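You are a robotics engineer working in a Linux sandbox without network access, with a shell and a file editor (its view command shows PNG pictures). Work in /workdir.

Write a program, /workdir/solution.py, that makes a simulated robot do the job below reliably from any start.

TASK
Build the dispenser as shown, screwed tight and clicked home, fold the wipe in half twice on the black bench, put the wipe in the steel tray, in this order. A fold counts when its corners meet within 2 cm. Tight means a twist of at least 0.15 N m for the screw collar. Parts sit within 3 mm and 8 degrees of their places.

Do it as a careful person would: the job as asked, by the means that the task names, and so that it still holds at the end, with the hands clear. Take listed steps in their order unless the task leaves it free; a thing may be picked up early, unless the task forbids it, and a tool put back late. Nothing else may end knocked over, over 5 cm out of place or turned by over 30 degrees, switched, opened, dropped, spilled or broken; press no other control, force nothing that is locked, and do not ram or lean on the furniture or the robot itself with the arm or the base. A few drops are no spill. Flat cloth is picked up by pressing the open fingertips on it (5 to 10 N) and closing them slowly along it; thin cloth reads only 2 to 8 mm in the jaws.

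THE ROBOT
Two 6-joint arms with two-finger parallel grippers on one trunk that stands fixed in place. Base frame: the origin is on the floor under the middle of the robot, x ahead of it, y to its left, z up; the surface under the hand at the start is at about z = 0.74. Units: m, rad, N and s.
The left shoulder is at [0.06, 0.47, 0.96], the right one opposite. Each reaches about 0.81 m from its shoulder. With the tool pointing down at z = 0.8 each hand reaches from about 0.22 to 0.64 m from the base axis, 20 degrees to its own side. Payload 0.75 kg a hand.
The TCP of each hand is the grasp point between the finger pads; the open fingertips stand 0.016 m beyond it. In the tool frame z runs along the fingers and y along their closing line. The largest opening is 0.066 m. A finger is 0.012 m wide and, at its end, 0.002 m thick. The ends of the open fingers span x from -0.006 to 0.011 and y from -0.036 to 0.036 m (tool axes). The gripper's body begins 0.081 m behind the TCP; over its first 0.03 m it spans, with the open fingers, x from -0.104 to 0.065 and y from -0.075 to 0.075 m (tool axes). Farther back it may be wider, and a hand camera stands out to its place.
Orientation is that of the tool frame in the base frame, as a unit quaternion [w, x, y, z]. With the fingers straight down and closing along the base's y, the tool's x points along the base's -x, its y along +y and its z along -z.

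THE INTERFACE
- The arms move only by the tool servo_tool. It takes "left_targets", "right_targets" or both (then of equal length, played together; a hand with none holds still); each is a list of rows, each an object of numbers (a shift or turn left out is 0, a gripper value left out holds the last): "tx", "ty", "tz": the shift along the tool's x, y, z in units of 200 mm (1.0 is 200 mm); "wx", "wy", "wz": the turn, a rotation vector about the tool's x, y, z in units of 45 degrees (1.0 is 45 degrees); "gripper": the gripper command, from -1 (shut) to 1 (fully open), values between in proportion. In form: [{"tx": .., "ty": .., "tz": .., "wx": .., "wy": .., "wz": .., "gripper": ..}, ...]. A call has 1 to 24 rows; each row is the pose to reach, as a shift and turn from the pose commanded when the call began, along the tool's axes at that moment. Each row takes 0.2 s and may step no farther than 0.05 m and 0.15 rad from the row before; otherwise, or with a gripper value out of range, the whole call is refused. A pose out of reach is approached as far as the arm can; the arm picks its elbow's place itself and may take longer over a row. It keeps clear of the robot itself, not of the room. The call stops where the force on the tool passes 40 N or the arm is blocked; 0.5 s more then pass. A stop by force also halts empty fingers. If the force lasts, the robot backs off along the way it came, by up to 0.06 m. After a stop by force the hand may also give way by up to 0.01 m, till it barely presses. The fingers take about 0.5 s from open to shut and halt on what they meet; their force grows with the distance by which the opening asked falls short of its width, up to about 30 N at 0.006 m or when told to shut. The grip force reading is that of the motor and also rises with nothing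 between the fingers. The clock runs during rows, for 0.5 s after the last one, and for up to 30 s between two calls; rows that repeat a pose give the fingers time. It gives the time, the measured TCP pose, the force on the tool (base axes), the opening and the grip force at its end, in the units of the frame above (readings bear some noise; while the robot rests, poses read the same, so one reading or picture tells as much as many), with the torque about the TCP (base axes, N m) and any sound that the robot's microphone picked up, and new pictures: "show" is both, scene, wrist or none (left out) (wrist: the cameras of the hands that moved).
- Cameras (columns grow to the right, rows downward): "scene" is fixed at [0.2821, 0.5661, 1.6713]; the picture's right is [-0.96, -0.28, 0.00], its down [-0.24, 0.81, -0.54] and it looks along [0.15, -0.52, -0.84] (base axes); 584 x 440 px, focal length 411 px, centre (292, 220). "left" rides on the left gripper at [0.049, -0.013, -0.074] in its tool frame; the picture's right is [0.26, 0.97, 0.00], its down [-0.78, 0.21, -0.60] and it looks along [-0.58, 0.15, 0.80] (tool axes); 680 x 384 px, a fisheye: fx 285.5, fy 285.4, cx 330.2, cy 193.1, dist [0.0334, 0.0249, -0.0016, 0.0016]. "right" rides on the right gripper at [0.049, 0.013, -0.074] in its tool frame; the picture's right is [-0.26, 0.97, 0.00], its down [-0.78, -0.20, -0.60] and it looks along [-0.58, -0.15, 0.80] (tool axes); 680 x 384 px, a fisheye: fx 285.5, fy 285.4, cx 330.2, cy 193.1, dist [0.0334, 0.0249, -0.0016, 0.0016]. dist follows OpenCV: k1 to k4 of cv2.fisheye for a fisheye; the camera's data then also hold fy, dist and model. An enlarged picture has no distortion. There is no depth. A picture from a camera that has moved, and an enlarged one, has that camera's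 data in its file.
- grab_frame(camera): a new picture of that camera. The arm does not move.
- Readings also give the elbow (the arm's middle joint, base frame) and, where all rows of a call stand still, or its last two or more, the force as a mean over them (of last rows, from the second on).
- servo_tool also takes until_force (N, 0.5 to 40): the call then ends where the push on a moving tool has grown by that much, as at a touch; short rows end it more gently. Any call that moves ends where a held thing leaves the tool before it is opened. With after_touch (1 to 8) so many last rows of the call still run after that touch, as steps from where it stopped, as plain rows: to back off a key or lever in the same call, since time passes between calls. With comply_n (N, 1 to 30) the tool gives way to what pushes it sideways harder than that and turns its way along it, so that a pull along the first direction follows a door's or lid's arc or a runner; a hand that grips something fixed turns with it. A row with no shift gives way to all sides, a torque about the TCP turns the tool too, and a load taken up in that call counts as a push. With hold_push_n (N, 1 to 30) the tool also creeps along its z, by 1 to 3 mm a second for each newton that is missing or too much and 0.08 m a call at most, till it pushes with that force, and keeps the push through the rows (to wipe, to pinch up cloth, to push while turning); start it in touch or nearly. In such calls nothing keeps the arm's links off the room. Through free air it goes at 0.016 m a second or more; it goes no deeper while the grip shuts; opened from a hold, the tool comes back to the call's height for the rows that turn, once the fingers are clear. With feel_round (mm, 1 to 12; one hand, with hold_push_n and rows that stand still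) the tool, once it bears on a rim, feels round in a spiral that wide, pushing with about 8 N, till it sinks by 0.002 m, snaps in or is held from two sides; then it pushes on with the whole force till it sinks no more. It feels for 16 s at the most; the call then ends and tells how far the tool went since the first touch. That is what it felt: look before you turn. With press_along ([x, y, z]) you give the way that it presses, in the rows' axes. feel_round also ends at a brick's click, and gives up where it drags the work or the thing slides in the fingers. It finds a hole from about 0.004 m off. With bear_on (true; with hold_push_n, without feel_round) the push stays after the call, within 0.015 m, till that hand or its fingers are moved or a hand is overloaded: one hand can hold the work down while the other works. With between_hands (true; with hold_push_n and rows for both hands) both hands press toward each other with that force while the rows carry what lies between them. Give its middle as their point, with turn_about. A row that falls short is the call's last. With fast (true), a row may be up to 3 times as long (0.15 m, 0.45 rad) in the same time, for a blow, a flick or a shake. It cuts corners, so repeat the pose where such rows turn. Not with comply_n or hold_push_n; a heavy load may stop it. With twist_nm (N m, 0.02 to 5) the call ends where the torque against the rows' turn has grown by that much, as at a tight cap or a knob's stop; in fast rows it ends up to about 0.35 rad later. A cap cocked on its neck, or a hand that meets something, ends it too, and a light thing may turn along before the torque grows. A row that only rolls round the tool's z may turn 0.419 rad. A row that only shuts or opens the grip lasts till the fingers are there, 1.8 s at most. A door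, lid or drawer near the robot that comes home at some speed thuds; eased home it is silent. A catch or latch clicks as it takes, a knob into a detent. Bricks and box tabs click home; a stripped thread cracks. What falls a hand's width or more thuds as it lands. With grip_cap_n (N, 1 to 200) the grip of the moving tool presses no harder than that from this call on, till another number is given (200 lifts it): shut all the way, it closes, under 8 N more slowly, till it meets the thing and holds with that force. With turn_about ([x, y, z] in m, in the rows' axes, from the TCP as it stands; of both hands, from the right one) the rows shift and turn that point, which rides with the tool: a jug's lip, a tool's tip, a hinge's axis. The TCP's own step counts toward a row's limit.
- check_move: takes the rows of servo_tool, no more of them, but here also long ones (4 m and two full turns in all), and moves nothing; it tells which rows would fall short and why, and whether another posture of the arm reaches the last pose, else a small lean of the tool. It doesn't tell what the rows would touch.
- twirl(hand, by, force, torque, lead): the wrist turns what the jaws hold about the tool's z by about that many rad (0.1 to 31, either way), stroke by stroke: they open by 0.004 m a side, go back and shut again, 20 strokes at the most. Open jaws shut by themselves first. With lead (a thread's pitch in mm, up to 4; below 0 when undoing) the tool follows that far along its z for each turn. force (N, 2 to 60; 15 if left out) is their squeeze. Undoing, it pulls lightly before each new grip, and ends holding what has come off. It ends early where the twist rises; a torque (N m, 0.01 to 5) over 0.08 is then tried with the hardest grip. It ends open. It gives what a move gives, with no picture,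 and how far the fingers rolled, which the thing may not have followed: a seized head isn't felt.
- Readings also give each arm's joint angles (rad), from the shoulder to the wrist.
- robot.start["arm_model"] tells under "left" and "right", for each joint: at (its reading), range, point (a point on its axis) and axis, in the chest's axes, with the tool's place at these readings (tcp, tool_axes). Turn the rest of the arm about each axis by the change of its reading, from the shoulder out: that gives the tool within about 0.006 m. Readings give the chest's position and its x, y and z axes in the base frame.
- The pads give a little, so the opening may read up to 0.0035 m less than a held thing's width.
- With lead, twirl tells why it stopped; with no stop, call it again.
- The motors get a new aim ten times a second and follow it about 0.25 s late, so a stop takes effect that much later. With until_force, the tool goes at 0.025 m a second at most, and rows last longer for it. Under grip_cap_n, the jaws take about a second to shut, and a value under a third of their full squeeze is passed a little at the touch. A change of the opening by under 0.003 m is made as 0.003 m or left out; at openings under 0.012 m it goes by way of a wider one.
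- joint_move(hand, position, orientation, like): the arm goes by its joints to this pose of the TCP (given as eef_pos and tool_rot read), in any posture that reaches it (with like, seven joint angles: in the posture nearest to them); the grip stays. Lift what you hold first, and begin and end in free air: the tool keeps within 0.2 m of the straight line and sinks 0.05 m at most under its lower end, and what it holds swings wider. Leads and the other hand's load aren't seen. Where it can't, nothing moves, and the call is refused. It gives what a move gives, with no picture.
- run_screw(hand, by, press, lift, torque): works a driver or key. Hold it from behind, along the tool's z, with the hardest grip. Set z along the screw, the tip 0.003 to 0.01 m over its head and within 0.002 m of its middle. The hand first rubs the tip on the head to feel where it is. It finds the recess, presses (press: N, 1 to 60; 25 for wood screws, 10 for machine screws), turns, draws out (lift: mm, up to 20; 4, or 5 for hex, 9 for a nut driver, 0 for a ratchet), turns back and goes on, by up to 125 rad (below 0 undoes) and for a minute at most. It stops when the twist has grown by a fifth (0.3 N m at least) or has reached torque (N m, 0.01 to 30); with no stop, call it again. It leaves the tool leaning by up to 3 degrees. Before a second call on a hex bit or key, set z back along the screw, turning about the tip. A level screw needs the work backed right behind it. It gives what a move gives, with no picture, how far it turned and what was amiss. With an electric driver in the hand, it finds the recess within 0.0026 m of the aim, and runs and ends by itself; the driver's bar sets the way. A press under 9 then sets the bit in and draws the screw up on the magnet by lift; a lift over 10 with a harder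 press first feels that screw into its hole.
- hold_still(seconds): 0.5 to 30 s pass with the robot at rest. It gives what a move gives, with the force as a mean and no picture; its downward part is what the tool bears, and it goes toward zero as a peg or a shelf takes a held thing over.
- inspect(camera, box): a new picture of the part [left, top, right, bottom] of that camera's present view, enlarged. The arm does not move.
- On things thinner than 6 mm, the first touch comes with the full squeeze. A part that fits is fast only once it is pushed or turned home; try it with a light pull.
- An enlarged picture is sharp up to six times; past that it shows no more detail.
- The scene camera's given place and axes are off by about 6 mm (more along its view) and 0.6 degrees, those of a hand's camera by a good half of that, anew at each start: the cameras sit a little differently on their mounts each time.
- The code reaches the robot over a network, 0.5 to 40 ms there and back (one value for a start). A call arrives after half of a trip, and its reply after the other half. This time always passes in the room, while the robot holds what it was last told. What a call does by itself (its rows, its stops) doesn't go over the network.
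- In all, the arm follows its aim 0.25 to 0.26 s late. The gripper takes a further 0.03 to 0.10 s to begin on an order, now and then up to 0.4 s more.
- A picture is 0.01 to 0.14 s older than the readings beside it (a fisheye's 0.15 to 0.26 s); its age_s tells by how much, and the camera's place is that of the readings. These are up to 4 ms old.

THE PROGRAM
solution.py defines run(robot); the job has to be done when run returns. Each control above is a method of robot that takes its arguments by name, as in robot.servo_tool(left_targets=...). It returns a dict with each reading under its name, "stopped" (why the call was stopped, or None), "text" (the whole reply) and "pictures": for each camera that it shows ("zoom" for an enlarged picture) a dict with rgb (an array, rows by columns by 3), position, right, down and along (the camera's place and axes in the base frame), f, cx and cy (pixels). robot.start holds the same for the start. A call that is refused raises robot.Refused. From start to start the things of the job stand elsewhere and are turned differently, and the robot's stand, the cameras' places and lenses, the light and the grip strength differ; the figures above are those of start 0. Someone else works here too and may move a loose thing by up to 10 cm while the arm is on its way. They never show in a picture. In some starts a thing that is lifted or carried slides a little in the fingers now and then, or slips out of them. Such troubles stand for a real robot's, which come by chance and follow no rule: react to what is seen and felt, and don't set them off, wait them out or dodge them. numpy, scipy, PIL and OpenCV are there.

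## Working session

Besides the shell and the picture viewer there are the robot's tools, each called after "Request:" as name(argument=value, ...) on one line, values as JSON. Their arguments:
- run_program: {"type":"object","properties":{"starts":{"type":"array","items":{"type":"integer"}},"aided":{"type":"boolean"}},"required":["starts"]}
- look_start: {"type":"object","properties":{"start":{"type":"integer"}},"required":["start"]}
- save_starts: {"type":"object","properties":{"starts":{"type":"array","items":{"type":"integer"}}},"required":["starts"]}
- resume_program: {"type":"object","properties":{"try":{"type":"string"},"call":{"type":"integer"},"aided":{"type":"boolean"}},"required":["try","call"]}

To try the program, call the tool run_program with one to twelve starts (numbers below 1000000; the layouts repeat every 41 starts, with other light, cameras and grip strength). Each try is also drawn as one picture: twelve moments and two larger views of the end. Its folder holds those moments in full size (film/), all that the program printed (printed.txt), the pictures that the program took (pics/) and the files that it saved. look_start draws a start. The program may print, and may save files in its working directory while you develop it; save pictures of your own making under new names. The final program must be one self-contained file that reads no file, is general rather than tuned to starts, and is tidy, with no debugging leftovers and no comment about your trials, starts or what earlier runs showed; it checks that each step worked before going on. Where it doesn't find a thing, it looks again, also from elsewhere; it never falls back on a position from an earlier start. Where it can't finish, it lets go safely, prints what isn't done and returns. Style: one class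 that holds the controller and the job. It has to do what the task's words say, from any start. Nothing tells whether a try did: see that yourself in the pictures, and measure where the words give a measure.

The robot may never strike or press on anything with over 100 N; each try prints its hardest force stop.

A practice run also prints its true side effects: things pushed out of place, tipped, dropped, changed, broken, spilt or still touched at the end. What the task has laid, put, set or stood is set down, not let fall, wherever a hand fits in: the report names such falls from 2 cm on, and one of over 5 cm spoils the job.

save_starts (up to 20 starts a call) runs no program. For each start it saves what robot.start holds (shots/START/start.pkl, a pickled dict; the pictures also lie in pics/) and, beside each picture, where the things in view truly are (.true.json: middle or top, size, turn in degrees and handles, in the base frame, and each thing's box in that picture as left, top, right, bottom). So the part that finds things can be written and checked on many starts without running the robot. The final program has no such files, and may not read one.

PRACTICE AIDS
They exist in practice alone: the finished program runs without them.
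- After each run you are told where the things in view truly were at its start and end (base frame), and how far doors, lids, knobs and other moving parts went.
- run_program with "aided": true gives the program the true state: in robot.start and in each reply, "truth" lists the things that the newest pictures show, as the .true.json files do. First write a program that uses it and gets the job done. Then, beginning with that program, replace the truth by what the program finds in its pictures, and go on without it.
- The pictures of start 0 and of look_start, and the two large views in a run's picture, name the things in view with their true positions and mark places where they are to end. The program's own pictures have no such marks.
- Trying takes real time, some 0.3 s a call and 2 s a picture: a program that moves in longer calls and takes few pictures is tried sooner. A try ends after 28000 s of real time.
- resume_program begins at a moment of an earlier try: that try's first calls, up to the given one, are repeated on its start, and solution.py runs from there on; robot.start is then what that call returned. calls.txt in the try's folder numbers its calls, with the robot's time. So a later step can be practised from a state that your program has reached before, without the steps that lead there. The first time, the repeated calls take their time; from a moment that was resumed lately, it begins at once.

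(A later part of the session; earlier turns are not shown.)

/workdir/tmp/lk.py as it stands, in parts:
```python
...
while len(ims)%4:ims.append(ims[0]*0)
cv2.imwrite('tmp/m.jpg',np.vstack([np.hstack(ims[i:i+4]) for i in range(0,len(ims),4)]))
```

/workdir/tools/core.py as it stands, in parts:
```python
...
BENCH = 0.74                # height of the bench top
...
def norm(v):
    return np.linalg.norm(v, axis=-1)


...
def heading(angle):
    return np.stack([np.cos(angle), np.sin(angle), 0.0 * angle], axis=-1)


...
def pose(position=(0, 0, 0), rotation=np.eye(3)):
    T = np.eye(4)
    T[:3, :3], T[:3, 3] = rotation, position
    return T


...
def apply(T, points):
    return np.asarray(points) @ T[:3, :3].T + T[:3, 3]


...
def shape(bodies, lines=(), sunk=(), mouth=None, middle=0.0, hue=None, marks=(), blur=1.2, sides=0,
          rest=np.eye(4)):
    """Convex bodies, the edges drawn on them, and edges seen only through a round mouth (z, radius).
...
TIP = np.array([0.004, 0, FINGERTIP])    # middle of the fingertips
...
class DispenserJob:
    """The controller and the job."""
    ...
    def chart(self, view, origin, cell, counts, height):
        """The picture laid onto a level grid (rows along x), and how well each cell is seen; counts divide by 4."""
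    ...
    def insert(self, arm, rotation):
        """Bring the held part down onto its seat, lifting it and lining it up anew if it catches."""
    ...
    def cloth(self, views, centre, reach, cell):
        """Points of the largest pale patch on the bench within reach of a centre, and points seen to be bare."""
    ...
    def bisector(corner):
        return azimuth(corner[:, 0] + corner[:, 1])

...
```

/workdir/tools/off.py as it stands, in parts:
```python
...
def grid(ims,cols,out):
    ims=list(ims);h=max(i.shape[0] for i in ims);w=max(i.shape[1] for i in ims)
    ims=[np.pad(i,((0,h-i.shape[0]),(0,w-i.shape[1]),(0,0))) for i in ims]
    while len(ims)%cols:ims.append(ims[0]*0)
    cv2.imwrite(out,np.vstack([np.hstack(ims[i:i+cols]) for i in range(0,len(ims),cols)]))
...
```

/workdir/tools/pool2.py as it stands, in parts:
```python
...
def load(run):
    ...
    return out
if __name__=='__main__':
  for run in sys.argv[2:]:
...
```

```bash
cd /workdir && cat tools/core.py; sed -n '/def chart/,/^$/p' src/30_vision.py src/40_survey.py; sed -n '/def in_sight/,/^$/p' src/30_vision.py; sed -n '/def make_view/,/^$/p' src/30_vision.py; ls runs/038_start8/*.pkl | head -3; ls runs/037_start41/state* runs/038_start8/state*
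```

```text
"""Build the alcohol dispenser, fold the wipe twice and lay it in the steel tray.

Poses are 4 x 4 matrices in the base frame; units are m, rad and N.
"""
from itertools import product, takewhile
from types import SimpleNamespace as Record

import cv2
import numpy as np
from scipy import ndimage
from scipy.spatial import ConvexHull, cKDTree
from scipy.spatial.transform import Rotation

X, Y, Z = np.eye(3)
BENCH = 0.74                # height of the bench top
FINGERTIP = 0.016           # how far the fingertips stand beyond the TCP
OPENING = 0.066             # largest opening of the jaws
PARTS_AREA = (0.50, 0.27), (0.31, 0.37)     # middle and half sizes of where things are looked for
WIPE_AREA = (0.48, -0.08), (0.20, 0.28)
TRAY_AREA = (0.48, -0.38), (0.20, 0.24)
LEAFLET_AREA = (0.82, 0.15), (0.16, 0.30)
STATIONS = {    # where the hands look from: x, y, z, yaw, lean and the azimuth of the lean
    'left': [(0.36, 0.24, 0.98, 0.0, 0.2, 3.1), (0.42, 0.12, 0.97, 0.9, 0.3, -1.6), (0.52, 0.32, 0.96, 1.3, 0.35, -0.3),
             (0.55, 0.46, 0.97, 0.1, 0.2, 3.1), (0.34, 0.50, 0.97, -0.4, 0.35, 2.8), (0.33, 0.35, 0.96, -1.6, 0.25, 1.6),
             (0.56, 0.33, 0.95, -2.1, 0.35, 0.3), (0.47, 0.13, 0.98, -0.6, 0.1, -0.6), (0.44, 0.38, 0.98, 0.0, 0.1, 3.1)],
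    'right': [(0.42, -0.35, 0.98, -0.9, 0.2, 2.2), (0.42, -0.42, 0.98, 0.6, 0.25, -2.2),
              (0.52, -0.22, 0.97, 1.7, 0.3, -0.5), (0.36, -0.12, 1.0, 1.2, 0.25, -2.4),
              (0.40, -0.06, 1.0, 0.0, 0.15, 2.5), (0.50, -0.05, 0.96, -1.2, 0.35, 1.2)]}
ROW_KEYS = ('tx', 'ty', 'tz', 'wx', 'wy', 'wz')


def unit(v):
    v = np.asarray(v, float)
    return v / np.maximum(np.linalg.norm(v, axis=-1, keepdims=True), 1e-12)


def norm(v):
    return np.linalg.norm(v, axis=-1)


def wrap(angle, period=2 * np.pi):
    return (angle + period / 2) % period - period / 2


def heading(angle):
    return np.stack([np.cos(angle), np.sin(angle), 0.0 * angle], axis=-1)


def azimuth(v):
    return np.arctan2(v[..., 1], v[..., 0])


def turn(vector):
    """Rotation matrix of a rotation vector."""
    return cv2.Rodrigues(np.asarray(vector, float))[0]


def turn_vector(matrix):
    return Rotation.from_matrix(matrix).as_rotvec()


def angle_between(A, B):
    return np.arccos(np.clip((np.sum(A[:3, :3] * B[:3, :3]) - 1) / 2, -1, 1))


def pose(position=(0, 0, 0), rotation=np.eye(3)):
    T = np.eye(4)
    T[:3, :3], T[:3, 3] = rotation, position
    return T


def inverse(T):
    return pose(-T[:3, :3].T @ T[:3, 3], T[:3, :3].T)


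def apply(T, points):
    return np.asarray(points) @ T[:3, :3].T + T[:3, 3]


def shifted(T, shift):
    moved = T.copy()
    moved[..., :3, 3] += shift
    return moved


def turned(T, vector, centre=None):
    """The pose turned by a rotation vector (base axes) about a point, by default its own origin."""
    centre = T[:3, 3] if centre is None else centre
    R = turn(vector)
    return pose(centre + R @ (T[:3, 3] - centre), R @ T[:3, :3])


def offset(A, B, point=(0, 0, 0)):
    """How far a point that rides with a pose shifts, and how far the pose turns, from A to B."""
    return np.r_[apply(B, point) - apply(A, point), turn_vector(B[:3, :3] @ A[:3, :3].T)]


def swing(a, b):
    """Shortest rotation vector that takes direction a to direction b."""
    axis = np.cross(a, b)
    return unit(axis) * np.arctan2(norm(axis), np.dot(a, b))


def downward(yaw, lean=0.0, toward=0.0):
    """Tool axes with the fingers down, turned by yaw, the fingers then leant toward an azimuth."""
    return turn(np.cross(heading(toward), Z) * lean) @ turn(Z * yaw) @ np.diag([-1.0, 1.0, -1.0])


def ring(z, radius, half=(0, 0), centre=(0, 0), count=48):
    """A circle at height z, or a rectangle with corners of that radius; given in mm."""
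    angles = (np.arange(count) + 0.5) * 2 * np.pi / count
    spokes = np.c_[np.cos(angles), np.sin(angles)]
    return np.c_[spokes * radius + np.sign(spokes) * half + centre, np.full(count, z)] / 1000


def lathe(*profile, half=(0, 0)):
    """Vertices of a convex body from (z, radius) pairs in mm."""
    return np.vstack([ring(z, radius, half) for z, radius in profile])


def block(xs, ys, zs):
    return np.array([[x, y, z] for x in xs for y in ys for z in zs]) / 1000


def faces(vertices):
    return np.unique(ConvexHull(vertices).equations.round(6), axis=0)


def surface_points(vertices, spacing):
    """Points spread over a convex body."""
    points = []
    for a, b, c in vertices[ConvexHull(vertices).simplices]:
        count = int(max(norm(b - a), norm(c - a)) / spacing) + 1
        points += [a + ((b - a) * i + (c - a) * k) / count for i in range(count + 1) for k in range(count + 1 - i)]
    return np.array(points)[np.unique(np.round(np.array(points) / spacing), axis=0, return_index=True)[1]]


def shape(bodies, lines=(), sunk=(), mouth=None, middle=0.0, hue=None, marks=(), blur=1.2, sides=0,
          rest=np.eye(4)):
    """Convex bodies, the edges drawn on them, and edges seen only through a round mouth (z, radius).

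    marks are loops inside which it is brighter or more coloured (1) or darker (-1), true to within blur.
    rest is its pose on a level surface; it then looks the same from so many sides (0: from all).
    """
    corners, middle = np.vstack([*bodies, *lines]), Z * middle / 1000
    size = norm(corners - middle).max()
    skin = np.vstack([surface_points(body, max(0.004, size / 14)) for body in bodies] or lines)
    return Record(bodies=bodies, faces=[faces(body) for body in bodies], lines=list(lines), sunk=list(sunk),
                  mouth=mouth, middle=middle, hue=hue, marks=marks, blur=blur / 1000, sides=sides, rest=rest,
                  corners=corners, size=size, skin=skin)


def depth_in(form, T, point):
    """How deep a point lies inside a shape at this pose; below zero it is outside."""
    local = np.r_[apply(inverse(T), point), 1]
    return max((-(planes @ local).max() for planes in form.faces), default=-1.0)


def pierces(planes, points, eye, skin=0.00015, behind=0.0):
    """Which lines of sight, from the eye to the points and so far behind them, pass through a convex body."""
    way = eye - points
    height = points @ planes[:, :3].T + planes[:, 3] + skin
    slope = way @ planes[:, :3].T
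    cut = -height / np.where(np.abs(slope) < 1e-12, 1e-12, slope)
    enter = np.maximum(np.where(slope <= -1e-12, cut, -np.inf).max(1), -behind / norm(way))
    leave = np.minimum(np.where(slope > -1e-12, cut, np.inf).min(1), 1.0)
    return enter < leave


def resample(loop, spacing):
    """Evenly spaced points and tangents along a closed polygon."""
    steps = np.roll(loop, -1, axis=0) - loop
    ends = np.cumsum(norm(steps))
    count = max(8, int(ends[-1] / spacing))
    along = (np.arange(count) + 0.5) * ends[-1] / count
    i = np.searchsorted(ends, along)
    tangents = unit(steps[i])
    return loop[i] + steps[i] - tangents * (ends[i] - along)[:, None], tangents
def square(z, half):
    return ring(z, 0, (half, half), count=4)


def labels(half_width, distance, heights):
    """Outlines of the bands of a label on each of four walls."""
    return [np.array([[distance, -half_width, low], [distance, half_width, low], [distance, half_width, high],
                      [distance, -half_width, high]]) / 1000 @ turn(Z * wall * np.pi / 2).T
            for wall in range(4) for low, high in zip(heights, heights[1:])]


FORMS = {
    'bottle': shape([np.vstack([lathe((0, 1.9), (2, 3.85), (67.3, 3.85), (69.3, 2.35), half=(22.2, 22.2)),
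                                ring(72, 15.1)]), lathe((72, 15.1), (85, 15.2), (85.9, 14.7))],
                    [ring(85.9, 9)] + labels(20.1, 26.15, (27.6, 53.3, 59.8)), middle=43, hue=(34, 14), sides=4,
                    marks=[(square(62, 27), 1)], blur=4),
    'pump': shape([lathe((-72.4, 2.8), (-30.2, 2.8)), lathe((-30.2, 2.8), (-24.1, 7.6), (0, 7.6)),
                   lathe((0, 14.5), (2.1, 14.5)), lathe((2.1, 6.2), (33.2, 6.2), (33.7, 5.7)),
                   lathe((33.7, 3.2), (40, 3.2), (40.5, 2.7))], middle=-16, sides=1,
                  rest=pose(Z * 0.0143, turn(Y * np.radians(80.9))),
                  marks=[(ring(7, 0, (21, 2.8), (-50, 0), 4), 1), (ring(13, 0, (13, 7.6), (-14, 0), 4), 1),
                         (ring(13, 0, (2, 14), (1, 0), 4), 1), (ring(18, 0, (16, 4), (20, 0), 4), 1)]),
    'stem': shape([lathe((33.7, 3.2), (39.3, 3.2), (40.5, 2))], [ring(40.5, 2), ring(39.3, 3.2), ring(33.7, 5.45)],
                  middle=36),
    'collar': shape([lathe((0, 20.9), (10.8, 20.9), (13.1, 20.6), (13.8, 20.3))], [ring(13.7, 20.4), ring(13.8, 7.35)],
                    middle=7, hue=(0, 16), marks=[(ring(10, 21), 1)], blur=3),
    'sleeve': shape([lathe((0, 10.5), (0.6, 11.15), (24.5, 11.15), (25.1, 10.55))],
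                    [ring(25.1, 10.55), ring(25.1, 7.4), ring(24.5, 6.8)], [ring(0.6, 6.8)], mouth=(0.0245, 0.0065),
                    middle=12.5, hue=(152, 25), marks=[(ring(16, 12), 1)], blur=3),
    'dish': shape([lathe((0, 7), (8.5, 22.8), (20, 23.55))],
                  [ring(20, 23.55), ring(20, 22.2)], [ring(13.5, 17)], mouth=(0.02, 0.0217), middle=14,
                  marks=[(ring(20, 23.5), 1)]),
    'cover': shape([lathe((0, 27.2), (12.2, 27.2), (13.95, 26.45), (14.7, 24.7))], middle=7.5, hue=(214, 20),
                   marks=[(ring(10, 27.5), 1)], blur=3),
    'nest': shape([block((-32, 32), (-46.2, 46.2), (0, 1.6)), block((-32.1, 32.1), (-32.1, 32.1), (1.6, 21.5))],
                  [square(21.5, 32.1), square(21.5, 28)], middle=15, sides=2,
                  marks=[(square(21.5, 32), 1), (ring(1.6, 0, (32, 46), count=4), 1)]),
    'stand': shape([lathe((0, 28), (4.8, 28)), lathe((4.8, 14), (78.9, 14))],
                   [ring(4.8, 28), ring(78.9, 14), ring(78.9, 9.1)], middle=40,
                   marks=[(ring(4.8, 28), 1), (ring(78.9, 14), 1), (ring(78.9, 9.1), -1)]),
    'tray': shape([lathe((0, 6), (22, 10), half=(100, 100))], [ring(22, 10, (100, 100))], middle=11, sides=4,
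                  marks=[(ring(22, 10, (100, 100)), 1)], blur=4),
    'leaflet': shape([np.vstack([block((-96, 96), (-210, 210), (0,)), block((-2, 2), (-210, 210), (265,))])],
                     middle=100, sides=2, marks=[(ring(0, 0, (96, 210), count=4), 1)], blur=5),
    'wipe': shape([block((-152, 152), (-152, 152), (0, 1))], hue=(195, 30), sides=4, marks=[(square(1, 152), 1)],
                  blur=12),
    'corner': shape([], [np.array([[0, 0, 1], [22, 0, 1], [0, 0, 1], [0, 22, 1]]) / 1000], middle=1, sides=1,
                    marks=[(np.array([[0, 0, 1], [30, 0, 1], [0, 30, 1]]) / 1000, 1.6)], blur=1.5),
}

# The hand in its tool frame; the finger is the one on the side of +y, with the jaws shut.
FINGER = [np.vstack([block((-1, 9), (0, 2), (16,)), block((-27, 20), (6, 25), (-50,))]),
          block((-28, 28), (6, 27), (-78, -47))]
PALM = [block((-22, 22), (-78, 78), (-108, -75)), block((15, 66), (-26, 26), (-97, -68)),
        block((-117, -20), (-27, 27), (-142, -94)), block((-42, 42), (-42, 42), (-250, -85))]
PAD = np.array([0.0035, 0, 0.012])       # middle of the gripping ends of the fingers
HUB = np.array([0, 0, 0.012])            # the point between them that stays put when the wrist rolls
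TIP = np.array([0.004, 0, FINGERTIP])    # middle of the fingertips
FINGER_FACES, PALM_FACES = [faces(body) for body in FINGER], [faces(body) for body in PALM]
FINGER_SKIN, PALM_SKIN = [np.vstack([surface_points(body, 0.014) for body in bodies]) for bodies in (FINGER, PALM)]
ROBOT_STAND = surface_points(block((120, 185), (-620, 620), (740, 835)), 0.02)

# Where a part may be gripped: height on its axis and width there. It is fitted with the first of these grips.
GRIPS = {'bottle': [(0.078, 0.029)], 'pump': [(0.019, 0.012), (-0.014, 0.0145), (-0.040, 0.005)],
         'collar': [(0.007, 0.040)], 'sleeve': [(0.014, 0.021)], 'dish': [(0.014, 0.046)], 'cover': [(0.007, 0.053)]}

# The dispenser from the bottom up. A part is aimed at onto, to within play, and ends seat above that one's origin. So
# far above the seat it clears the work (clear) and may catch on an edge (rim). A push fit is pressed at its floor.
STEPS = {
    'bottle': Record(onto='nest', play=0.003, seat=0.004, clear=0.0175, rim=0.0175, floor=None),
    'pump': Record(onto='bottle', play=0.006, seat=0.086, clear=0.0725, rim=0.0725, floor=None),
    'collar': Record(onto='stem', play=0.0018, seat=-0.003, clear=0.0435, rim=0.025, floor=None),
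    'sleeve': Record(onto='stem', play=0.0016, seat=0.005, clear=0.0355, rim=0.0287, floor=None),
    'dish': Record(onto='stem', play=0.0015, seat=0.0337, clear=0.0068, rim=0.0068, floor=0.0135),
    'cover': Record(onto='dish', play=0.002, seat=0.0137, clear=0.0063, rim=0.0063, floor=0.0147),
}
AWKWARD = 5.0                   # a part whose grasp costs more than this is first moved to a better spot
LEAD = 0.003 / (2 * np.pi)      # how far the collar sinks for each radian
COLLAR_HOME = -0.009            # its height over the pump's origin when it is right down
NEST_SETBACK = 0.207            # how far behind the bench's front edge the nest is bolted down
SIDE = 0.303                    # of the open wipe
HALVED = np.array([[0, 1, 0], [0, -1, 0], [1, -1, 0], [1, 1, 0]]) * [0.145, SIDE / 2, 0]
LEANS = np.array([(x, y, 0) for x in np.arange(-8, 9) * 0.15 for y in np.arange(-8, 9) * 0.15 if np.hypot(x, y) < 1.25])
TILTS = Rotation.from_rotvec(np.cross(LEANS, Z)).as_matrix()
TWISTS = np.arange(-3, 4) * 0.25
CELL = 0.005                    # of the map of the room over the bench
MAP_ORIGIN, MAP_SIZE = np.array([0.05, -0.65, BENCH]), np.array([180, 260, 70])
# Points on the hand, the room that each needs, and how far it moves along y as the jaws open.
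HAND_PROBES = np.array([(*point, 0.018, 0) for body in PALM for point in surface_points(body, 0.026)]
                       + [(*point * [1, side, 1], 0.004, side / 2) for body in FINGER for point in surface_points(body, 0.02)
                          for side in (1, -1)])

# How a hand handles a corner of the wipe. Each leg of its way has stops, a speed and the number of hands that then look
# at their targets. A stop is given from the target: the fingertips' place (along the wipe's side, across toward the other
# hand, up), how far the corner should have swivelled and turned over since it was pinched, and how much that matters.
FIRST_FOLD = Record(gap=0.13, opening=0.052, bite=0.012, give=0.011, firm=(0.001, 0.001), lean=0, skew=0.2, slack=0.018, exit=(0, 0, 0.045), legs={
    'hang': ([(-0.038, 0.016, 0.325, 0.8, 0, 1)], 0.02, 0),
    'land': ([(0.152, 0.016, 0.125, 0.8, 0, 1)], 0.044, 0),
    'return': ([(0.12, 0.016, 0.1, 0.6, 0, 1), (0.078, 0.016, 0.066, 0.4, 0, 1)], 0.02, 2),
    'approach': ([(0.044, 0.016, 0.043, 0.1, 0, 1), (0.022, 0.016, 0.027, 0, 0, 2)], 0.012, 2),
    'lay': ([(0.015, 0.016, 0.012, 0, 0, 2)], 0.012, 0)})
SECOND_FOLD = Record(gap=0.053, opening=OPENING, bite=0.015, give=0.008, firm=(0.00165, 0.001), lean=0.5, skew=0, slack=0.024, exit=(-0.02, -0.02, 0.04), legs={
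< truncated lines 281-1914 >
...)
                             for arm, T, (A, B) in zip(arms, poses, ends)])
        paths = np.swapaxes(np.add(rows, [self.loading(arm, TIP, force) for arm in arms]), 0, 1)
        for _ in range(4):
            if not self.drive([(arm, path, None) for arm, path in zip(arms, paths)], free=False)['stopped']:
                return
            paths = paths[:, sum(norm(path - arm.q) for arm, path in zip(arms, paths)).argmin():]
        raise Mishap('a hand is blocked')

    def follow(self, routes, leg):
        """Move the hands through a leg of their routes."""
        ways, ((*stops, last), speed, watchers) = [], routes[0].style.legs[leg]
        for index, route in enumerate(routes):
            way = [route.stance]
            for stop in stops:
                way.append(self.passing(route, stop, way[-1]))
            route.stance = self.passing(route, last, way[-1], index < watchers)
            ways.append(way + [route.stance])
        self.note('stances', leg, *[[(round(s.cost), 'bend', *map(round, s.rest), 'yaw', round(np.degrees(s.yaw)), *(np.linalg.solve(r.target[:3, :3], s.lean)[:2] * 100).round().astype(int).tolist()) for s in way[1:]] for r, way in zip(routes, ways)])  # dev
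        self.carry(list(zip(*ways)), speed)
        self.probe('wipe', leg)  # dev

    def straddle(self, route, deeper):
        """Set a hand's fingertips on either side of the corner that it is to pinch."""
        self.hover(self.pinching(route), route.style.opening)
        miss = self.find_corner(route.arm, route.source, 0.04)
        if miss is None:
            self.hover(self.displaced(self.pinching(route), route.source[:3, :3] @ [-0.012, -0.012, 0.025]), route.style.opening)
            miss = self.find_corner(route.arm, route.source, 0.04)
        if miss is None:
            raise Mishap('a corner of the wipe is not where it was')
        route.source, route.misses = shifted(route.source, miss), route.misses + [miss]
        route.stance = route.pinch = self.displaced(self.pinching(route), route.source[:3, :3] @ (X + Y) * deeper)
        self.note('stance', route.arm.name, route.stance.point, 'yaw', np.degrees(route.stance.yaw), 'lean', route.stance.lean @ heading(self.bisector(route.source)), 'cost', route.stance.cost, 'seen', miss)  # dev
        stray = self.touch_down(route.stance)
        if norm(stray) > 0.0022:
            self.touch_down(self.displaced(route.stance, -0.8 * stray))

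    def pinch(self, routes):
        """Take hold of the wipe where the routes begin and lift it a little."""
        self.routes = routes  # dev
        for route, firm in zip(routes, routes[0].style.firm):
            route.firm, route.misses = firm, []
        for attempt in range(5):
            for route in routes:
                self.straddle(route, 0.0015 * min(attempt, 2))
            self.gather(routes)
            down = [self.displaced(route.stance, apply(self.tool(route.arm), TIP) - route.stance.point) for route in routes]
            for route, stance in zip(routes, down):
                route.stance = self.displaced(stance, route.source[:3, :3] @ [0.005, 0, 0.035])
            self.carry([down, [route.stance for route in routes]], 0.012)
            for route in routes:
                self.anchor(route.arm)
            self.note('WIDTHS', *[route.arm.width for route in routes])  # dev
            routes = [route for route in routes if not (route.firm if attempt < 2 else 0.0006) < route.arm.width < 0.012]
            if not routes:
                return
        raise Mishap("the wipe can't be pinched")

    def release(self, routes):
        """Open the jaws no more than the cloth needs and draw the fingers out of it."""
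        for stance in (route.stance for route in routes):
            self.settle(stance.arm, self.tiptoe(stance.point, stance.yaw, stance.lean), TIP, 0.002)
        self.probe('wipe', 'down')  # dev
        self.call('servo_tool', **{route.arm.name + '_targets': [{'gripper': self.grip_value(route.style.slack)}] * 3
                                   for route in routes})
        for route in routes:
            self.carry([[route.stance], [self.displaced(route.stance, route.target[:3, :3] @ route.style.exit)]], 0.01)
        self.probe('wipe', 'laid')  # dev

    def aim_at_corners(self, routes, reach, bluntness):
        """Look where the two corners lie that the held ones are to meet; tells whether they lie flat and near by."""
        misses = [self.find_corner(route.arm, route.target, reach, bluntness) for route in routes]
        if any(miss is None for miss in misses):
            return False
        along = routes[0].target[:3, 0]
        ahead = np.outer(misses @ along, along)
        for route, shift in zip(routes, ahead + (misses - ahead).mean(0)):
            route.target = shifted(route.target, shift)
        return True

    def fold_once(self, routes):
        """Let the open wipe hang from two corners, lay its lower half on the bench and the upper half on that."""
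        self.pinch(routes)
        for attempt in range(4):
            for leg in ('hang', 'land', 'return'):
                self.follow(routes, leg)
            if self.aim_at_corners(routes, 0.045 + 0.01 * attempt, 0.005 + 0.003 * attempt):
                break
        self.follow(routes, 'approach')
        self.aim_at_corners(routes, 0.03, 0.008)
        self.follow(routes, 'lay')
        self.release(routes)

    def fold_again(self, routes):
        """Draw the halved wipe back by one end, turn that end over onto the other and smooth the open side."""
        (first, second), along, across = routes, *routes[0].target[:3, :2].T
        self.pinch(routes)
        misses = [route.misses[0] for route in routes]
        skew = along * (along @ (misses[1] - misses[0]))
        first.target, second.target = shifted(first.target, misses[0]), shifted(second.target, misses[0] + skew)
        self.follow(routes, 'haul')
        self.follow(routes, 'return')
        miss = self.find_corner(first.arm, shifted(first.target, along * 0.022), 0.06)
        ahead, aside = (0, 0) if miss is None else (0.82 * miss @ along, 0.85 * miss @ across)
        second.target, pivot = shifted(second.target, -2 * skew), apply(first.target, (0.27, 0.07, 0))
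        for route in routes:
            route.target = shifted(turned(route.target, np.cross(across, along) * aside / 0.24, pivot), along * ahead)
        self.follow(routes, 'lay')
        self.release(routes)
        self.smooth(first.target)
        self.probe('wipe', 'smooth')  # dev

    def smooth(self, corner):
        """Walk the fingertips from the crease to a corner: the rear one pins the wipe while the other strokes ahead."""
        options = [self.pressing(arm, corner, [(0.1, 0.02, 0), (0.03, 0.02, 0)], azimuth(corner[:, 1]) + half_turns * np.pi)
                   for arm in self.arms for half_turns in (-1, 0, 1)]
        stance, ahead = min(options, key=lambda option: option.cost), -corner[:3, 0]
        if stance.cost > 130:
            return
        arm, openings, start = stance.arm, np.linspace(0.013, 0.063, 10), self.tiptoe(stance.point, stance.yaw, stance.lean)
        self.note('smooth', arm.name, stance.cost, stance.lean)  # dev
        self.make_way(stance)
        self.hover(self.displaced(stance, Z * 0.005), openings[0])
        self.touch_down(self.displaced(stance, Z * 0.003))
        rear = stance.point - ahead * openings[0] / 2
        for step in range(3):
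            way = 1 - 2 * (step % 2)
            pin = rear + ahead * (step // 2 * np.ptp(openings) + step % 2 * openings[-1])
            pin[2] = BENCH + offset(start, self.tool(arm), TIP)[2] - abs(self.tool(arm)[2, 1]) * arm.width / 2 - 0.001
            widths, tilt = np.pad(openings[::way], 1, 'edge'), np.cross(ahead, Z) * way * 0.08
            path = [self.joints(arm, turned(shifted(start, pin - stance.point + ahead * way * width / 2), tilt, pin))
                    for width in widths]
            self.drive([(arm, path + self.loading(arm, TIP, 3), widths)], free=False)
            T = self.tool(arm)  # dev
            self.note('walk', step, *sorted([apply(inverse(corner) @ T, TIP + Y * s * arm.width / 2) for s in (1, -1)], key=lambda p: -p[0]), arm.force)  # dev
        self.rise(arm, 0.04)

    def slide(self, stances):
        """Press both fingertips on the wipe and take it along over the bench."""
        arm = stances[0].arm
        self.hover(stances[0], OPENING)
        self.touch_down(stances[0])
        for before, after in zip(stances, stances[1:]):
            sunk = offset(self.tiptoe(before.point, before.yaw, before.lean), self.tool(arm), TIP)[2]
            self.carry([[self.displaced(stance, Z * sunk)] for stance in (before, after)], 0.008, force=7)
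            self.note('slide', arm.name, offset(self.tiptoe(after.point, after.yaw, after.lean), self.tool(arm), TIP), arm.force)  # dev
        self.rise(arm, 0.04)
        self.probe('wipe', 'slid')  # dev

    def stand_back(self):
        """Let go of the wipe, if a hand still holds it, and take both hands away."""
        for arm in self.arms:
            if arm.width < 0.012:
                self.jaws(arm, 0.03)
        for arm in self.arms:
            self.park(arm)

    def fold_wipe(self):
        """Work on the wipe till a look shows it folded twice."""
        for attempt in range(8):
            self.stand_back()
            outline = self.find_wipe()
            folds = round(4 - self.sides(outline).sum() / SIDE)
            self.probe('wipe', 'found')  # dev
            if folds == 2:
                return
            for limit in (100, 400):
                plan = (self.plan_first_fold, self.plan_second_fold)[folds](outline, limit)
                if folds == 1 and attempt < 5:
                    plan = min(plan, self.plan_slide(outline, min(limit, plan.cost)), key=lambda each: each.cost)
                if plan.cost < np.inf:
                    break
            else:
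                raise Unfinished('the arms have no room to fold the wipe')
            self.outlines.insert(0, plan.result)
            self.planned(plan)  # dev
            plan.work(plan.routes)
        raise Unfinished("the wipe doesn't stay folded")

    def lay_in_tray(self):
        """Draw the folded wipe into the tray and see that none of it is left outside."""
        self.stand_back()
        self.find_tray()
        plan = self.plan_laying(self.find_wipe(), 600)
        if plan.cost == np.inf:
            raise Unfinished("the folded wipe can't be reached")
        self.planned(plan)  # dev
        self.pinch(plan.routes)
        self.follow(plan.routes, 'lift')
        self.follow(plan.routes, 'lay')
        self.release(plan.routes)
        centre = self.places['tray'].pose[:3, 3]
        views = self.overlook(centre + Y * 0.1)
        self.locate('tray', views, (centre, 0.13))
        outside, _ = self.cloth(views, centre + Y * 0.1, 0.24, 0.002)
        self.show_cloth('tray', views, centre + Y * 0.1, 0.24, 0.002, outside)  # dev
        self.note('OUTSIDE', len(outside))  # dev
        if len(outside) > 1500:
            raise Mishap('the wipe is not in the tray')

    def show_cloth(self, *words): pass  # dev
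    def planned(self, *words): pass  # dev
    def seen(self, *words): pass  # dev

    # ------------------------------------------------------------------ the job

    def fold_twice(self):
        self.stand_back()
        self.outlines = [self.wipe_corners()]
        self.persist(self.find_tray, attempts=2)
        self.rate_sites()
        self.persist(self.fold_wipe, attempts=3)

    def withdraw(self):
        """Set down what the hands still hold and take them away."""
        try:
            if self.left.held:
                self.put_aside(self.left)
        except Mishap as mishap:
            print(f'While letting go, {mishap}.')
        self.stand_back()

    def work(self):
        steps = [('look over the bench', self.survey), ('build the dispenser', self.build_dispenser),
                 ('fold the wipe twice', self.fold_twice),
                 ('put the wipe in the tray', lambda: self.persist(self.lay_in_tray, attempts=3))]
        try:
            while steps:
                steps[0][1]()
                print(f'Done: {steps.pop(0)[0]}.')
        except (Unfinished, self.robot.Refused) as trouble:
            print(f"Not done: {', '.join(name for name, _ in steps)}, because {trouble}.")
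        self.withdraw()


def run(robot):
    DispenserJob(robot).work()
    def chart(self, view, origin, cell, counts, height):
        """The picture laid onto a level grid (rows along x), and how well each cell is seen; counts divide by 4."""
        coarse = np.moveaxis(np.mgrid[:counts[0] // 4, :counts[1] // 4], 0, 2) * 4 + 1.5
        points = np.dstack([origin + coarse * cell, np.full(coarse.shape[:2], height)])
        seen = self.in_sight(view, points.reshape(-1, 3)).reshape(points.shape[:2])
        weight = seen * np.clip(3 * unit(view.pose[:3, 3] - points)[..., 2] - 1.2, 0, 1)
        table = cv2.resize(np.dstack([self.project(view, points), seen, weight]).astype(np.float32), None, fx=4, fy=4)
        image = cv2.remap(view.rgb, table[..., :2].copy(), None, cv2.INTER_LINEAR, borderMode=cv2.BORDER_REPLICATE)
        return image, table[..., 3] * (table[..., 2] > 0.7)

    def in_sight(self, view, points, margin=3):
        """Which points lie in the picture and not behind the hand's own fingers."""
        pixels = self.project(view, points)
        rows, columns = view.rgb.shape[:2]
        seen = np.all((pixels > margin) & (pixels < np.array([columns, rows]) - 1 - margin), axis=-1)
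        seen &= unit(points - view.pose[:3, 3]) @ view.pose[:3, 2] > np.cos(1.08)
        to_tool = inverse(self.tool(view.arm, view.q))
        local, eye = apply(to_tool, points), apply(to_tool, view.pose[:3, 3])
        for side in (1, -1):
            for planes in FINGER_FACES:
                mirror, gap = np.array([1, side, 1]), Y * view.width / 2
                seen &= ~pierces(planes, local * mirror - gap, eye * mirror - gap, skin=-0.001)
        return seen

    def make_view(self, arm, picture):
        """A hand camera's picture with the readings that belong to it."""
        q = self.backward(arm, self.given_pose(picture) @ inverse(arm.mount))
        return Record(arm=arm, q=q, width=arm.width, rgb=picture['rgb'] * arm.balance, dist=picture.get('dist'),
                      focal=np.array([picture['f'], picture.get('fy', picture['f'])]),
                      centre=np.array([picture['cx'], picture['cy']]) - 0.5, pose=self.camera(arm, q))

runs/038_start8/t00.pkl
runs/038_start8/t02.pkl
runs/038_start8/t03.pkl
runs/037_start41/state_bottle.pkl
runs/037_start41/state_collar.pkl
runs/037_start41/state_cover.pkl
runs/037_start41/state_dish.pkl
runs/037_start41/state_pump.pkl
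runs/037_start41/state_sleeve.pkl
runs/037_start41/state_survey.pklls: cannot access 'runs/038_start8/state*': No such file or directory
```

```bash
cd /workdir && cat > tmp/looks.py <<'EOF'
"""collect the fold-1 target looks: points, bare, corner, truth"""
import sys,pickle,glob,re,numpy as np,cv2
sys.path.insert(0,'tools');from core import *
import pool2
def load_look(path,reach=0.1):
    d=pickle.load(open(path,'rb'));j=DispenserJob.__new__(DispenserJob)
    v=Record(**d['views'][0]);k=['left','right'].index(v.arm);v.rgb=(cv2.imdecode(v.rgb,1)*d['balance'][0]).astype(np.float32)
    j.tool=lambda arm,q=None:d['tools'][k];j.room_at=lambda p:np.ones(p.shape[:-1]);j.places={'tray':Record(pose=pose((0,-3,0)))}
    C=d['corner'];pts,bare=j.cloth([v],C[:3,3],reach,0.001)
    counts=np.full(2,4*int(reach/0.001/2));origin=C[:2,3]-(counts-1)*0.0005
    im,w=j.chart(v,origin,0.001,counts,BENCH+0.003)
    return dict(points=pts,bare=bare,C=C,own=d['own'],im=(im*np.where(w>0,1,0.4)[...,None]).clip(0,255).astype(np.uint8),origin=origin,arm=v.arm,reach=d['reach']-0.025,tip=apply(d['tools'][k],TIP),cam=v.pose[:3,3])
if __name__=='__main__':
    out=[]
    for run in sys.argv[1:]:
        for R in pool2.load(run):
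            for i,s in enumerate(R[1]['seen']):
                L=load_look('runs/%s_start%s/t%02d.pkl'%(*R['id'].split('/'),s['n']));L.update(id=R['id'],i=i,n=s['n']);out.append(L)
    pickle.dump(out,open('tmp/looks.pkl','wb'));print(len(out))
EOF
python tmp/looks.py 036 037 038 && cat > tmp/lookm.py <<'EOF'
import sys,pickle,numpy as np,cv2
sys.path.insert(0,'tools');from core import *
from off import grid
def tile(L,extra=None,k=1.0):
    C=L['C'];I=np.linalg.inv(C)
    # picture: x (along) up, y (across) right ; window x -60..110, y -60..100
    n=int(160*k);u,v=np.meshgrid(np.arange(n),np.arange(n));P=np.dstack([(100-v/k)/1000,(u/k-60)/1000,0*u])
    W=apply(C,P);m=((W[...,:2]-L['origin'])*1000).astype(np.float32)
    im=cv2.remap(L['im'],m[...,1].copy(),m[...,0].copy(),cv2.INTER_LINEAR)[...,::-1].copy()
    px=lambda p:tuple(np.round([(apply(I,p)[1]*1000+60)*k,(100-apply(I,p)[0]*1000)*k]).astype(int).tolist())
    for p in L['own']:
        if p[2]<BENCH+0.03:cv2.circle(im,px(p),2,(0,0,255),-1)
    cv2.putText(im,'%s %s%d'%(L['id'][1:],L['arm'][0],L['i']),(2,n-4),0,0.4,(0,255,255))
    if extra:extra(im,px)
    return im
if __name__=='__main__':
    Ls=[L for L in pickle.load(open('tmp/looks.pkl','rb')) if L['reach']>0.035]
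    print(len(Ls));grid([tile(L) for L in Ls if L['arm']==sys.argv[1]],10,'tmp/m.jpg')
EOF
python tmp/lookm.py left
```

```text
181
114
```

View /workdir/tmp/m.jpg

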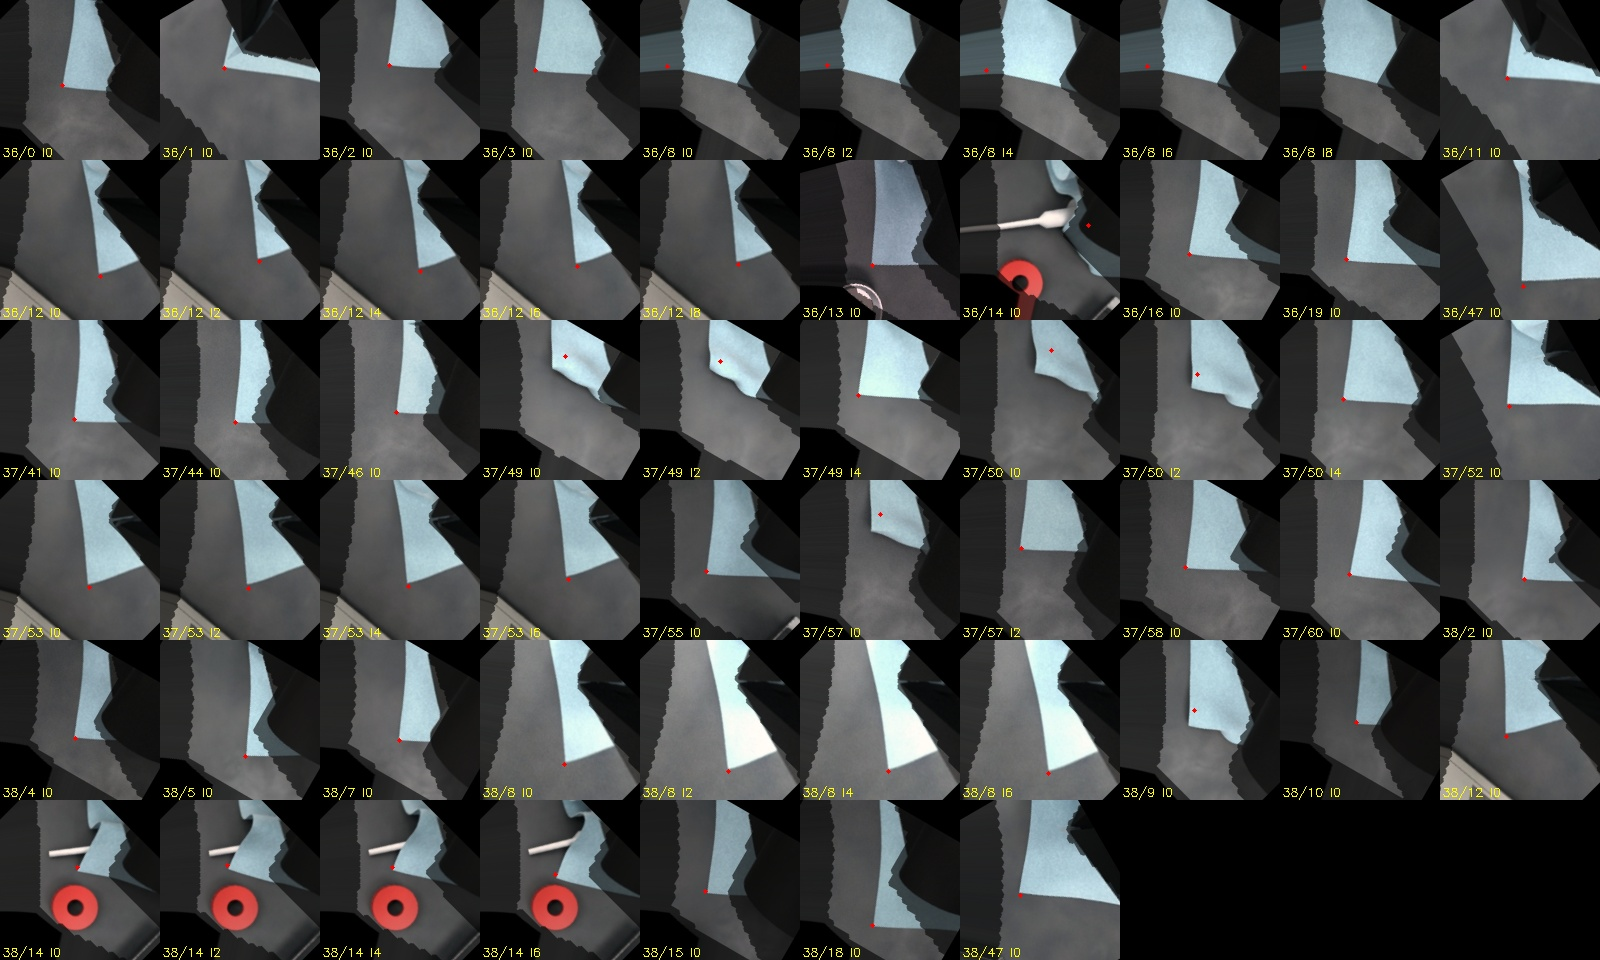

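```bash
cd /workdir && cat > tmp/lookf.py <<'EOF'
import sys,pickle,numpy as np,cv2
sys.path.insert(0,'tools');sys.path.insert(0,'tmp');from core import *
from off import grid
from lookm import tile
J=DispenserJob
def fit(L,R=0.055):
    P,B,C=L['points'],L['bare'],L['C']
    if len(P)<300:return None
    apex=J.apex(P,-heading(J.bisector(C)))
    rim=P[(cKDTree(B).query(P)[0]<0.0012)&(norm(P-apex)<R)]
    if len(rim)<20:return None
    best=None
    for a in np.arange(-0.4,0.41,0.02):
        S=heading(J.bisector(C)+a+np.array([-1,1])*np.pi/4);D=(rim-apex)@S.T;side=D.argmin(1)
        if min((side==0).sum(),(side==1).sum())<8:continue
        off=np.array([np.median(D[side==k,k]) for k in(0,1)]);r=np.sqrt(np.mean((D-off).min(1)**2))
        if best is None or r<best[0]:best=r,a,apex+off@S,[(side==k).sum() for k in(0,1)]
    return best and (*best,apex,norm(P-apex).min())
if __name__=='__main__':
    Ls=pickle.load(open('tmp/looks.pkl','rb'));rows=[]
    for L in Ls:
        f=fit(L);L['f']=f
        if f is None:rows.append((99,L['id'],L['arm'][0],L['i'],L['reach']));continue
        low=L['own'][L['own'][:,2]<BENCH+0.015];t=low[norm(low-f[2]).argmin()];R=L['C'][:3,:3]
        rows.append((round(f[0]*1000,2),L['id'],L['arm'][0],L['i'],round(L['reach'],3),'a %.2f'%f[1],f[3],'new',((f[2]-t)@R*1000)[:2].round(),'old',((f[4]-t)@R*1000)[:2].round(),'bl %.1f'%(f[5]*1000)))
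    rows.sort(key=lambda r:-r[0])
    for r in rows[:50]:print(*r)
    print(np.percentile([r[0] for r in rows],[25,50,60,70]))
    for rr in(0.03,0.045):
      for a in 'lr':
        E=np.array([np.r_[r[8],r[10]] for r in rows if r[0]<1 and r[4]==rr and r[2]==a]);print(rr,a,len(E),E.mean(0).round(1),E.std(0).round(1))
EOF
python tmp/lookf.py | sed 's/np.int64//g'; python tmp/lookm.py right
```

```text
99 038/8 r 1 0.045000000000000005
99 038/8 r 3 0.055
99 038/8 r 5 0.065
99 038/8 r 7 0.07500000000000001
99 038/12 r 1 0.045000000000000005
10.75 038/10 l 0 0.045 a 0.40 [(49), (31)] new [ 2. 11.] old [-2. -0.] bl 1.0
10.43 036/2 l 2 0.025 a 0.30 [(44), (55)] new [-5. 11.] old [-3. -1.] bl 1.9
10.02 038/14 l 6 0.075 a -0.36 [(91), (30)] new [  3. -12.] old [-11. -25.] bl 27.5
9.61 038/2 l 2 0.03 a 0.28 [(41), (61)] new [-3.  9.] old [-3. -1.] bl 2.5
9.59 038/14 l 0 0.045 a -0.40 [(78), (33)] new [  5. -10.] old [ -6. -27.] bl 17.7
8.97 037/46 l 2 0.03 a 0.26 [(42), (55)] new [-5. 11.] old [-3.  1.] bl 1.3
8.77 036/8 r 11 0.025 a 0.32 [(49), (68)] new [14. -3.] old [ 1. -5.] bl 4.9
8.58 036/3 l 2 0.025 a 0.22 [(42), (54)] new [-5. 10.] old [-3.  0.] bl 2.1
8.54 038/10 l 2 0.03 a 0.32 [(37), (57)] new [-8. 10.] old [-4.  0.] bl 1.2
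8.45 038/14 l 4 0.065 a -0.40 [(83), (32)] new [ 3. -7.] old [ -9. -22.] bl 21.9
8.43 038/7 l 0 0.045 a 0.40 [(48), (63)] new [ 2. 12.] old [-2. -0.] bl 2.2
8.31 038/14 l 8 0.03 a -0.40 [(43), (33)] new [-7.  9.] old [-21.   3.] bl 16.4
8.19 037/60 l 2 0.03 a 0.22 [(37), (64)] new [-5. 10.] old [-5.  2.] bl 2.9
8.01 038/8 l 0 0.045 a -0.40 [(75), (39)] new [ 4. 11.] old [ 3. -2.] bl 2.4
7.92 037/49 l 6 0.03 a 0.14 [(52), (60)] new [-5.  9.] old [-3.  2.] bl 1.7
7.78 036/16 l 2 0.025 a 0.08 [(51), (56)] new [-4.  6.] old [-2.  0.] bl 3.7
7.67 036/1 l 2 0.025 a 0.00 [(42), (47)] new [-5.  3.] old [-5. -1.] bl 4.3
7.64 038/4 r 3 0.03 a -0.30 [(60), (48)] new [-5. 11.] old [-2.  1.] bl 1.1
7.59 036/13 l 2 0.025 a 0.28 [(42), (66)] new [-5.  9.] old [-2.  0.] bl 1.8
7.59 038/14 l 2 0.055 a -0.40 [(78), (32)] new [-0. -3.] old [-12. -18.] bl 20.9
7.57 037/53 l 8 0.03 a 0.24 [(28), (59)] new [12. -5.] old [ 4. -3.] bl 2.1
7.45 036/19 l 2 0.025 a 0.22 [(37), (63)] new [-4.  9.] old [-4.  1.] bl 2.1
7.14 037/44 l 2 0.03 a 0.30 [(29), (51)] new [-6.  9.] old [-3.  0.] bl 1.8
7.05 038/8 l 2 0.055 a -0.40 [(74), (39)] new [5. 8.] old [ 4. -3.] bl 2.9
6.98 037/55 l 2 0.03 a -0.30 [(53), (39)] new [ 3. -2.] old [-7.  0.] bl 1.6
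6.97 037/41 l 2 0.03 a 0.16 [(45), (56)] new [-5.  8.] old [-3.  1.] bl 1.0
6.87 036/0 l 2 0.025 a 0.08 [(46), (51)] new [-7.  6.] old [-6.  0.] bl 2.9
6.78 036/11 l 2 0.025 a 0.24 [(32), (60)] new [-3.  6.] old [-1. -1.] bl 2.5
6.74 037/49 r 3 0.055 a -0.22 [(55), (47)] new [-3.  5.] old [-0. -2.] bl 1.7
6.39 037/49 r 5 0.065 a -0.24 [(57), (47)] new [-3.  5.] old [-0. -3.] bl 1.0
6.35 037/52 l 2 0.03 a 0.00 [(49), (51)] new [1. 1.] old [ 1. -1.] bl 1.4
6.31 038/18 l 2 0.03 a 0.16 [(44), (71)] new [-5.  8.] old [-4.  2.] bl 1.8
6.11 038/8 l 8 0.03 a -0.32 [(67), (25)] new [5. 4.] old [ 3. -2.] bl 2.9
6.09 037/49 l 2 0.055 a -0.14 [(46), (29)] new [-25. -12.] old [-35. -10.] bl 23.3
5.91 038/4 l 2 0.03 a 0.02 [(51), (54)] new [-2.  4.] old [-2.  0.] bl 2.7
5.89 038/8 l 4 0.065 a -0.38 [(71), (40)] new [5. 8.] old [ 4. -3.] bl 2.9
5.69 036/8 l 10 0.025 a -0.40 [(65), (46)] new [4. 4.] old [-9.  3.] bl 7.0
5.62 038/9 r 3 0.03 a -0.24 [(55), (40)] new [-4.  6.] old [-2. -1.] bl 1.5
5.6 036/0 r 3 0.025 a -0.24 [(62), (49)] new [-0.  5.] old [ 1. -3.] bl 2.0
5.51 036/0 l 0 0.045 a 0.14 [(44), (50)] new [-4.  7.] old [-4.  0.] bl 2.8
5.48 036/16 r 3 0.025 a -0.14 [(52), (48)] new [-3.  4.] old [-1. -0.] bl 1.7
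5.36 038/7 r 3 0.03 a -0.24 [(65), (37)] new [-1.  5.] old [ 1. -1.] bl 1.2
5.32 038/15 l 2 0.03 a -0.04 [(50), (51)] new [-5.  4.] old [-6.  2.] bl 2.2
5.2 037/52 r 3 0.03 a -0.10 [(55), (48)] new [-3.  7.] old [-1.  2.] bl 1.2
5.16 038/8 l 6 0.075 a -0.32 [(67), (40)] new [6. 6.] old [ 4. -3.] bl 3.5
[0.42 1.1  2.74 4.58]
0.03 l 2 [-1.   1.  -3.5  0.5] [1.  2.  0.5 1.5]
0.03 r 13 [ 0.5  0.1  0.2 -0.7] [1.2 1.6 1.8 1.1]
0.045 l 20 [ 0.7  0.  -1.4  0. ] [2.  1.2 2.  1.3]
0.045 r 33 [ 0.8  0.2  0.5 -1.1] [1.6 1.3 1.7 2.6]
114
```

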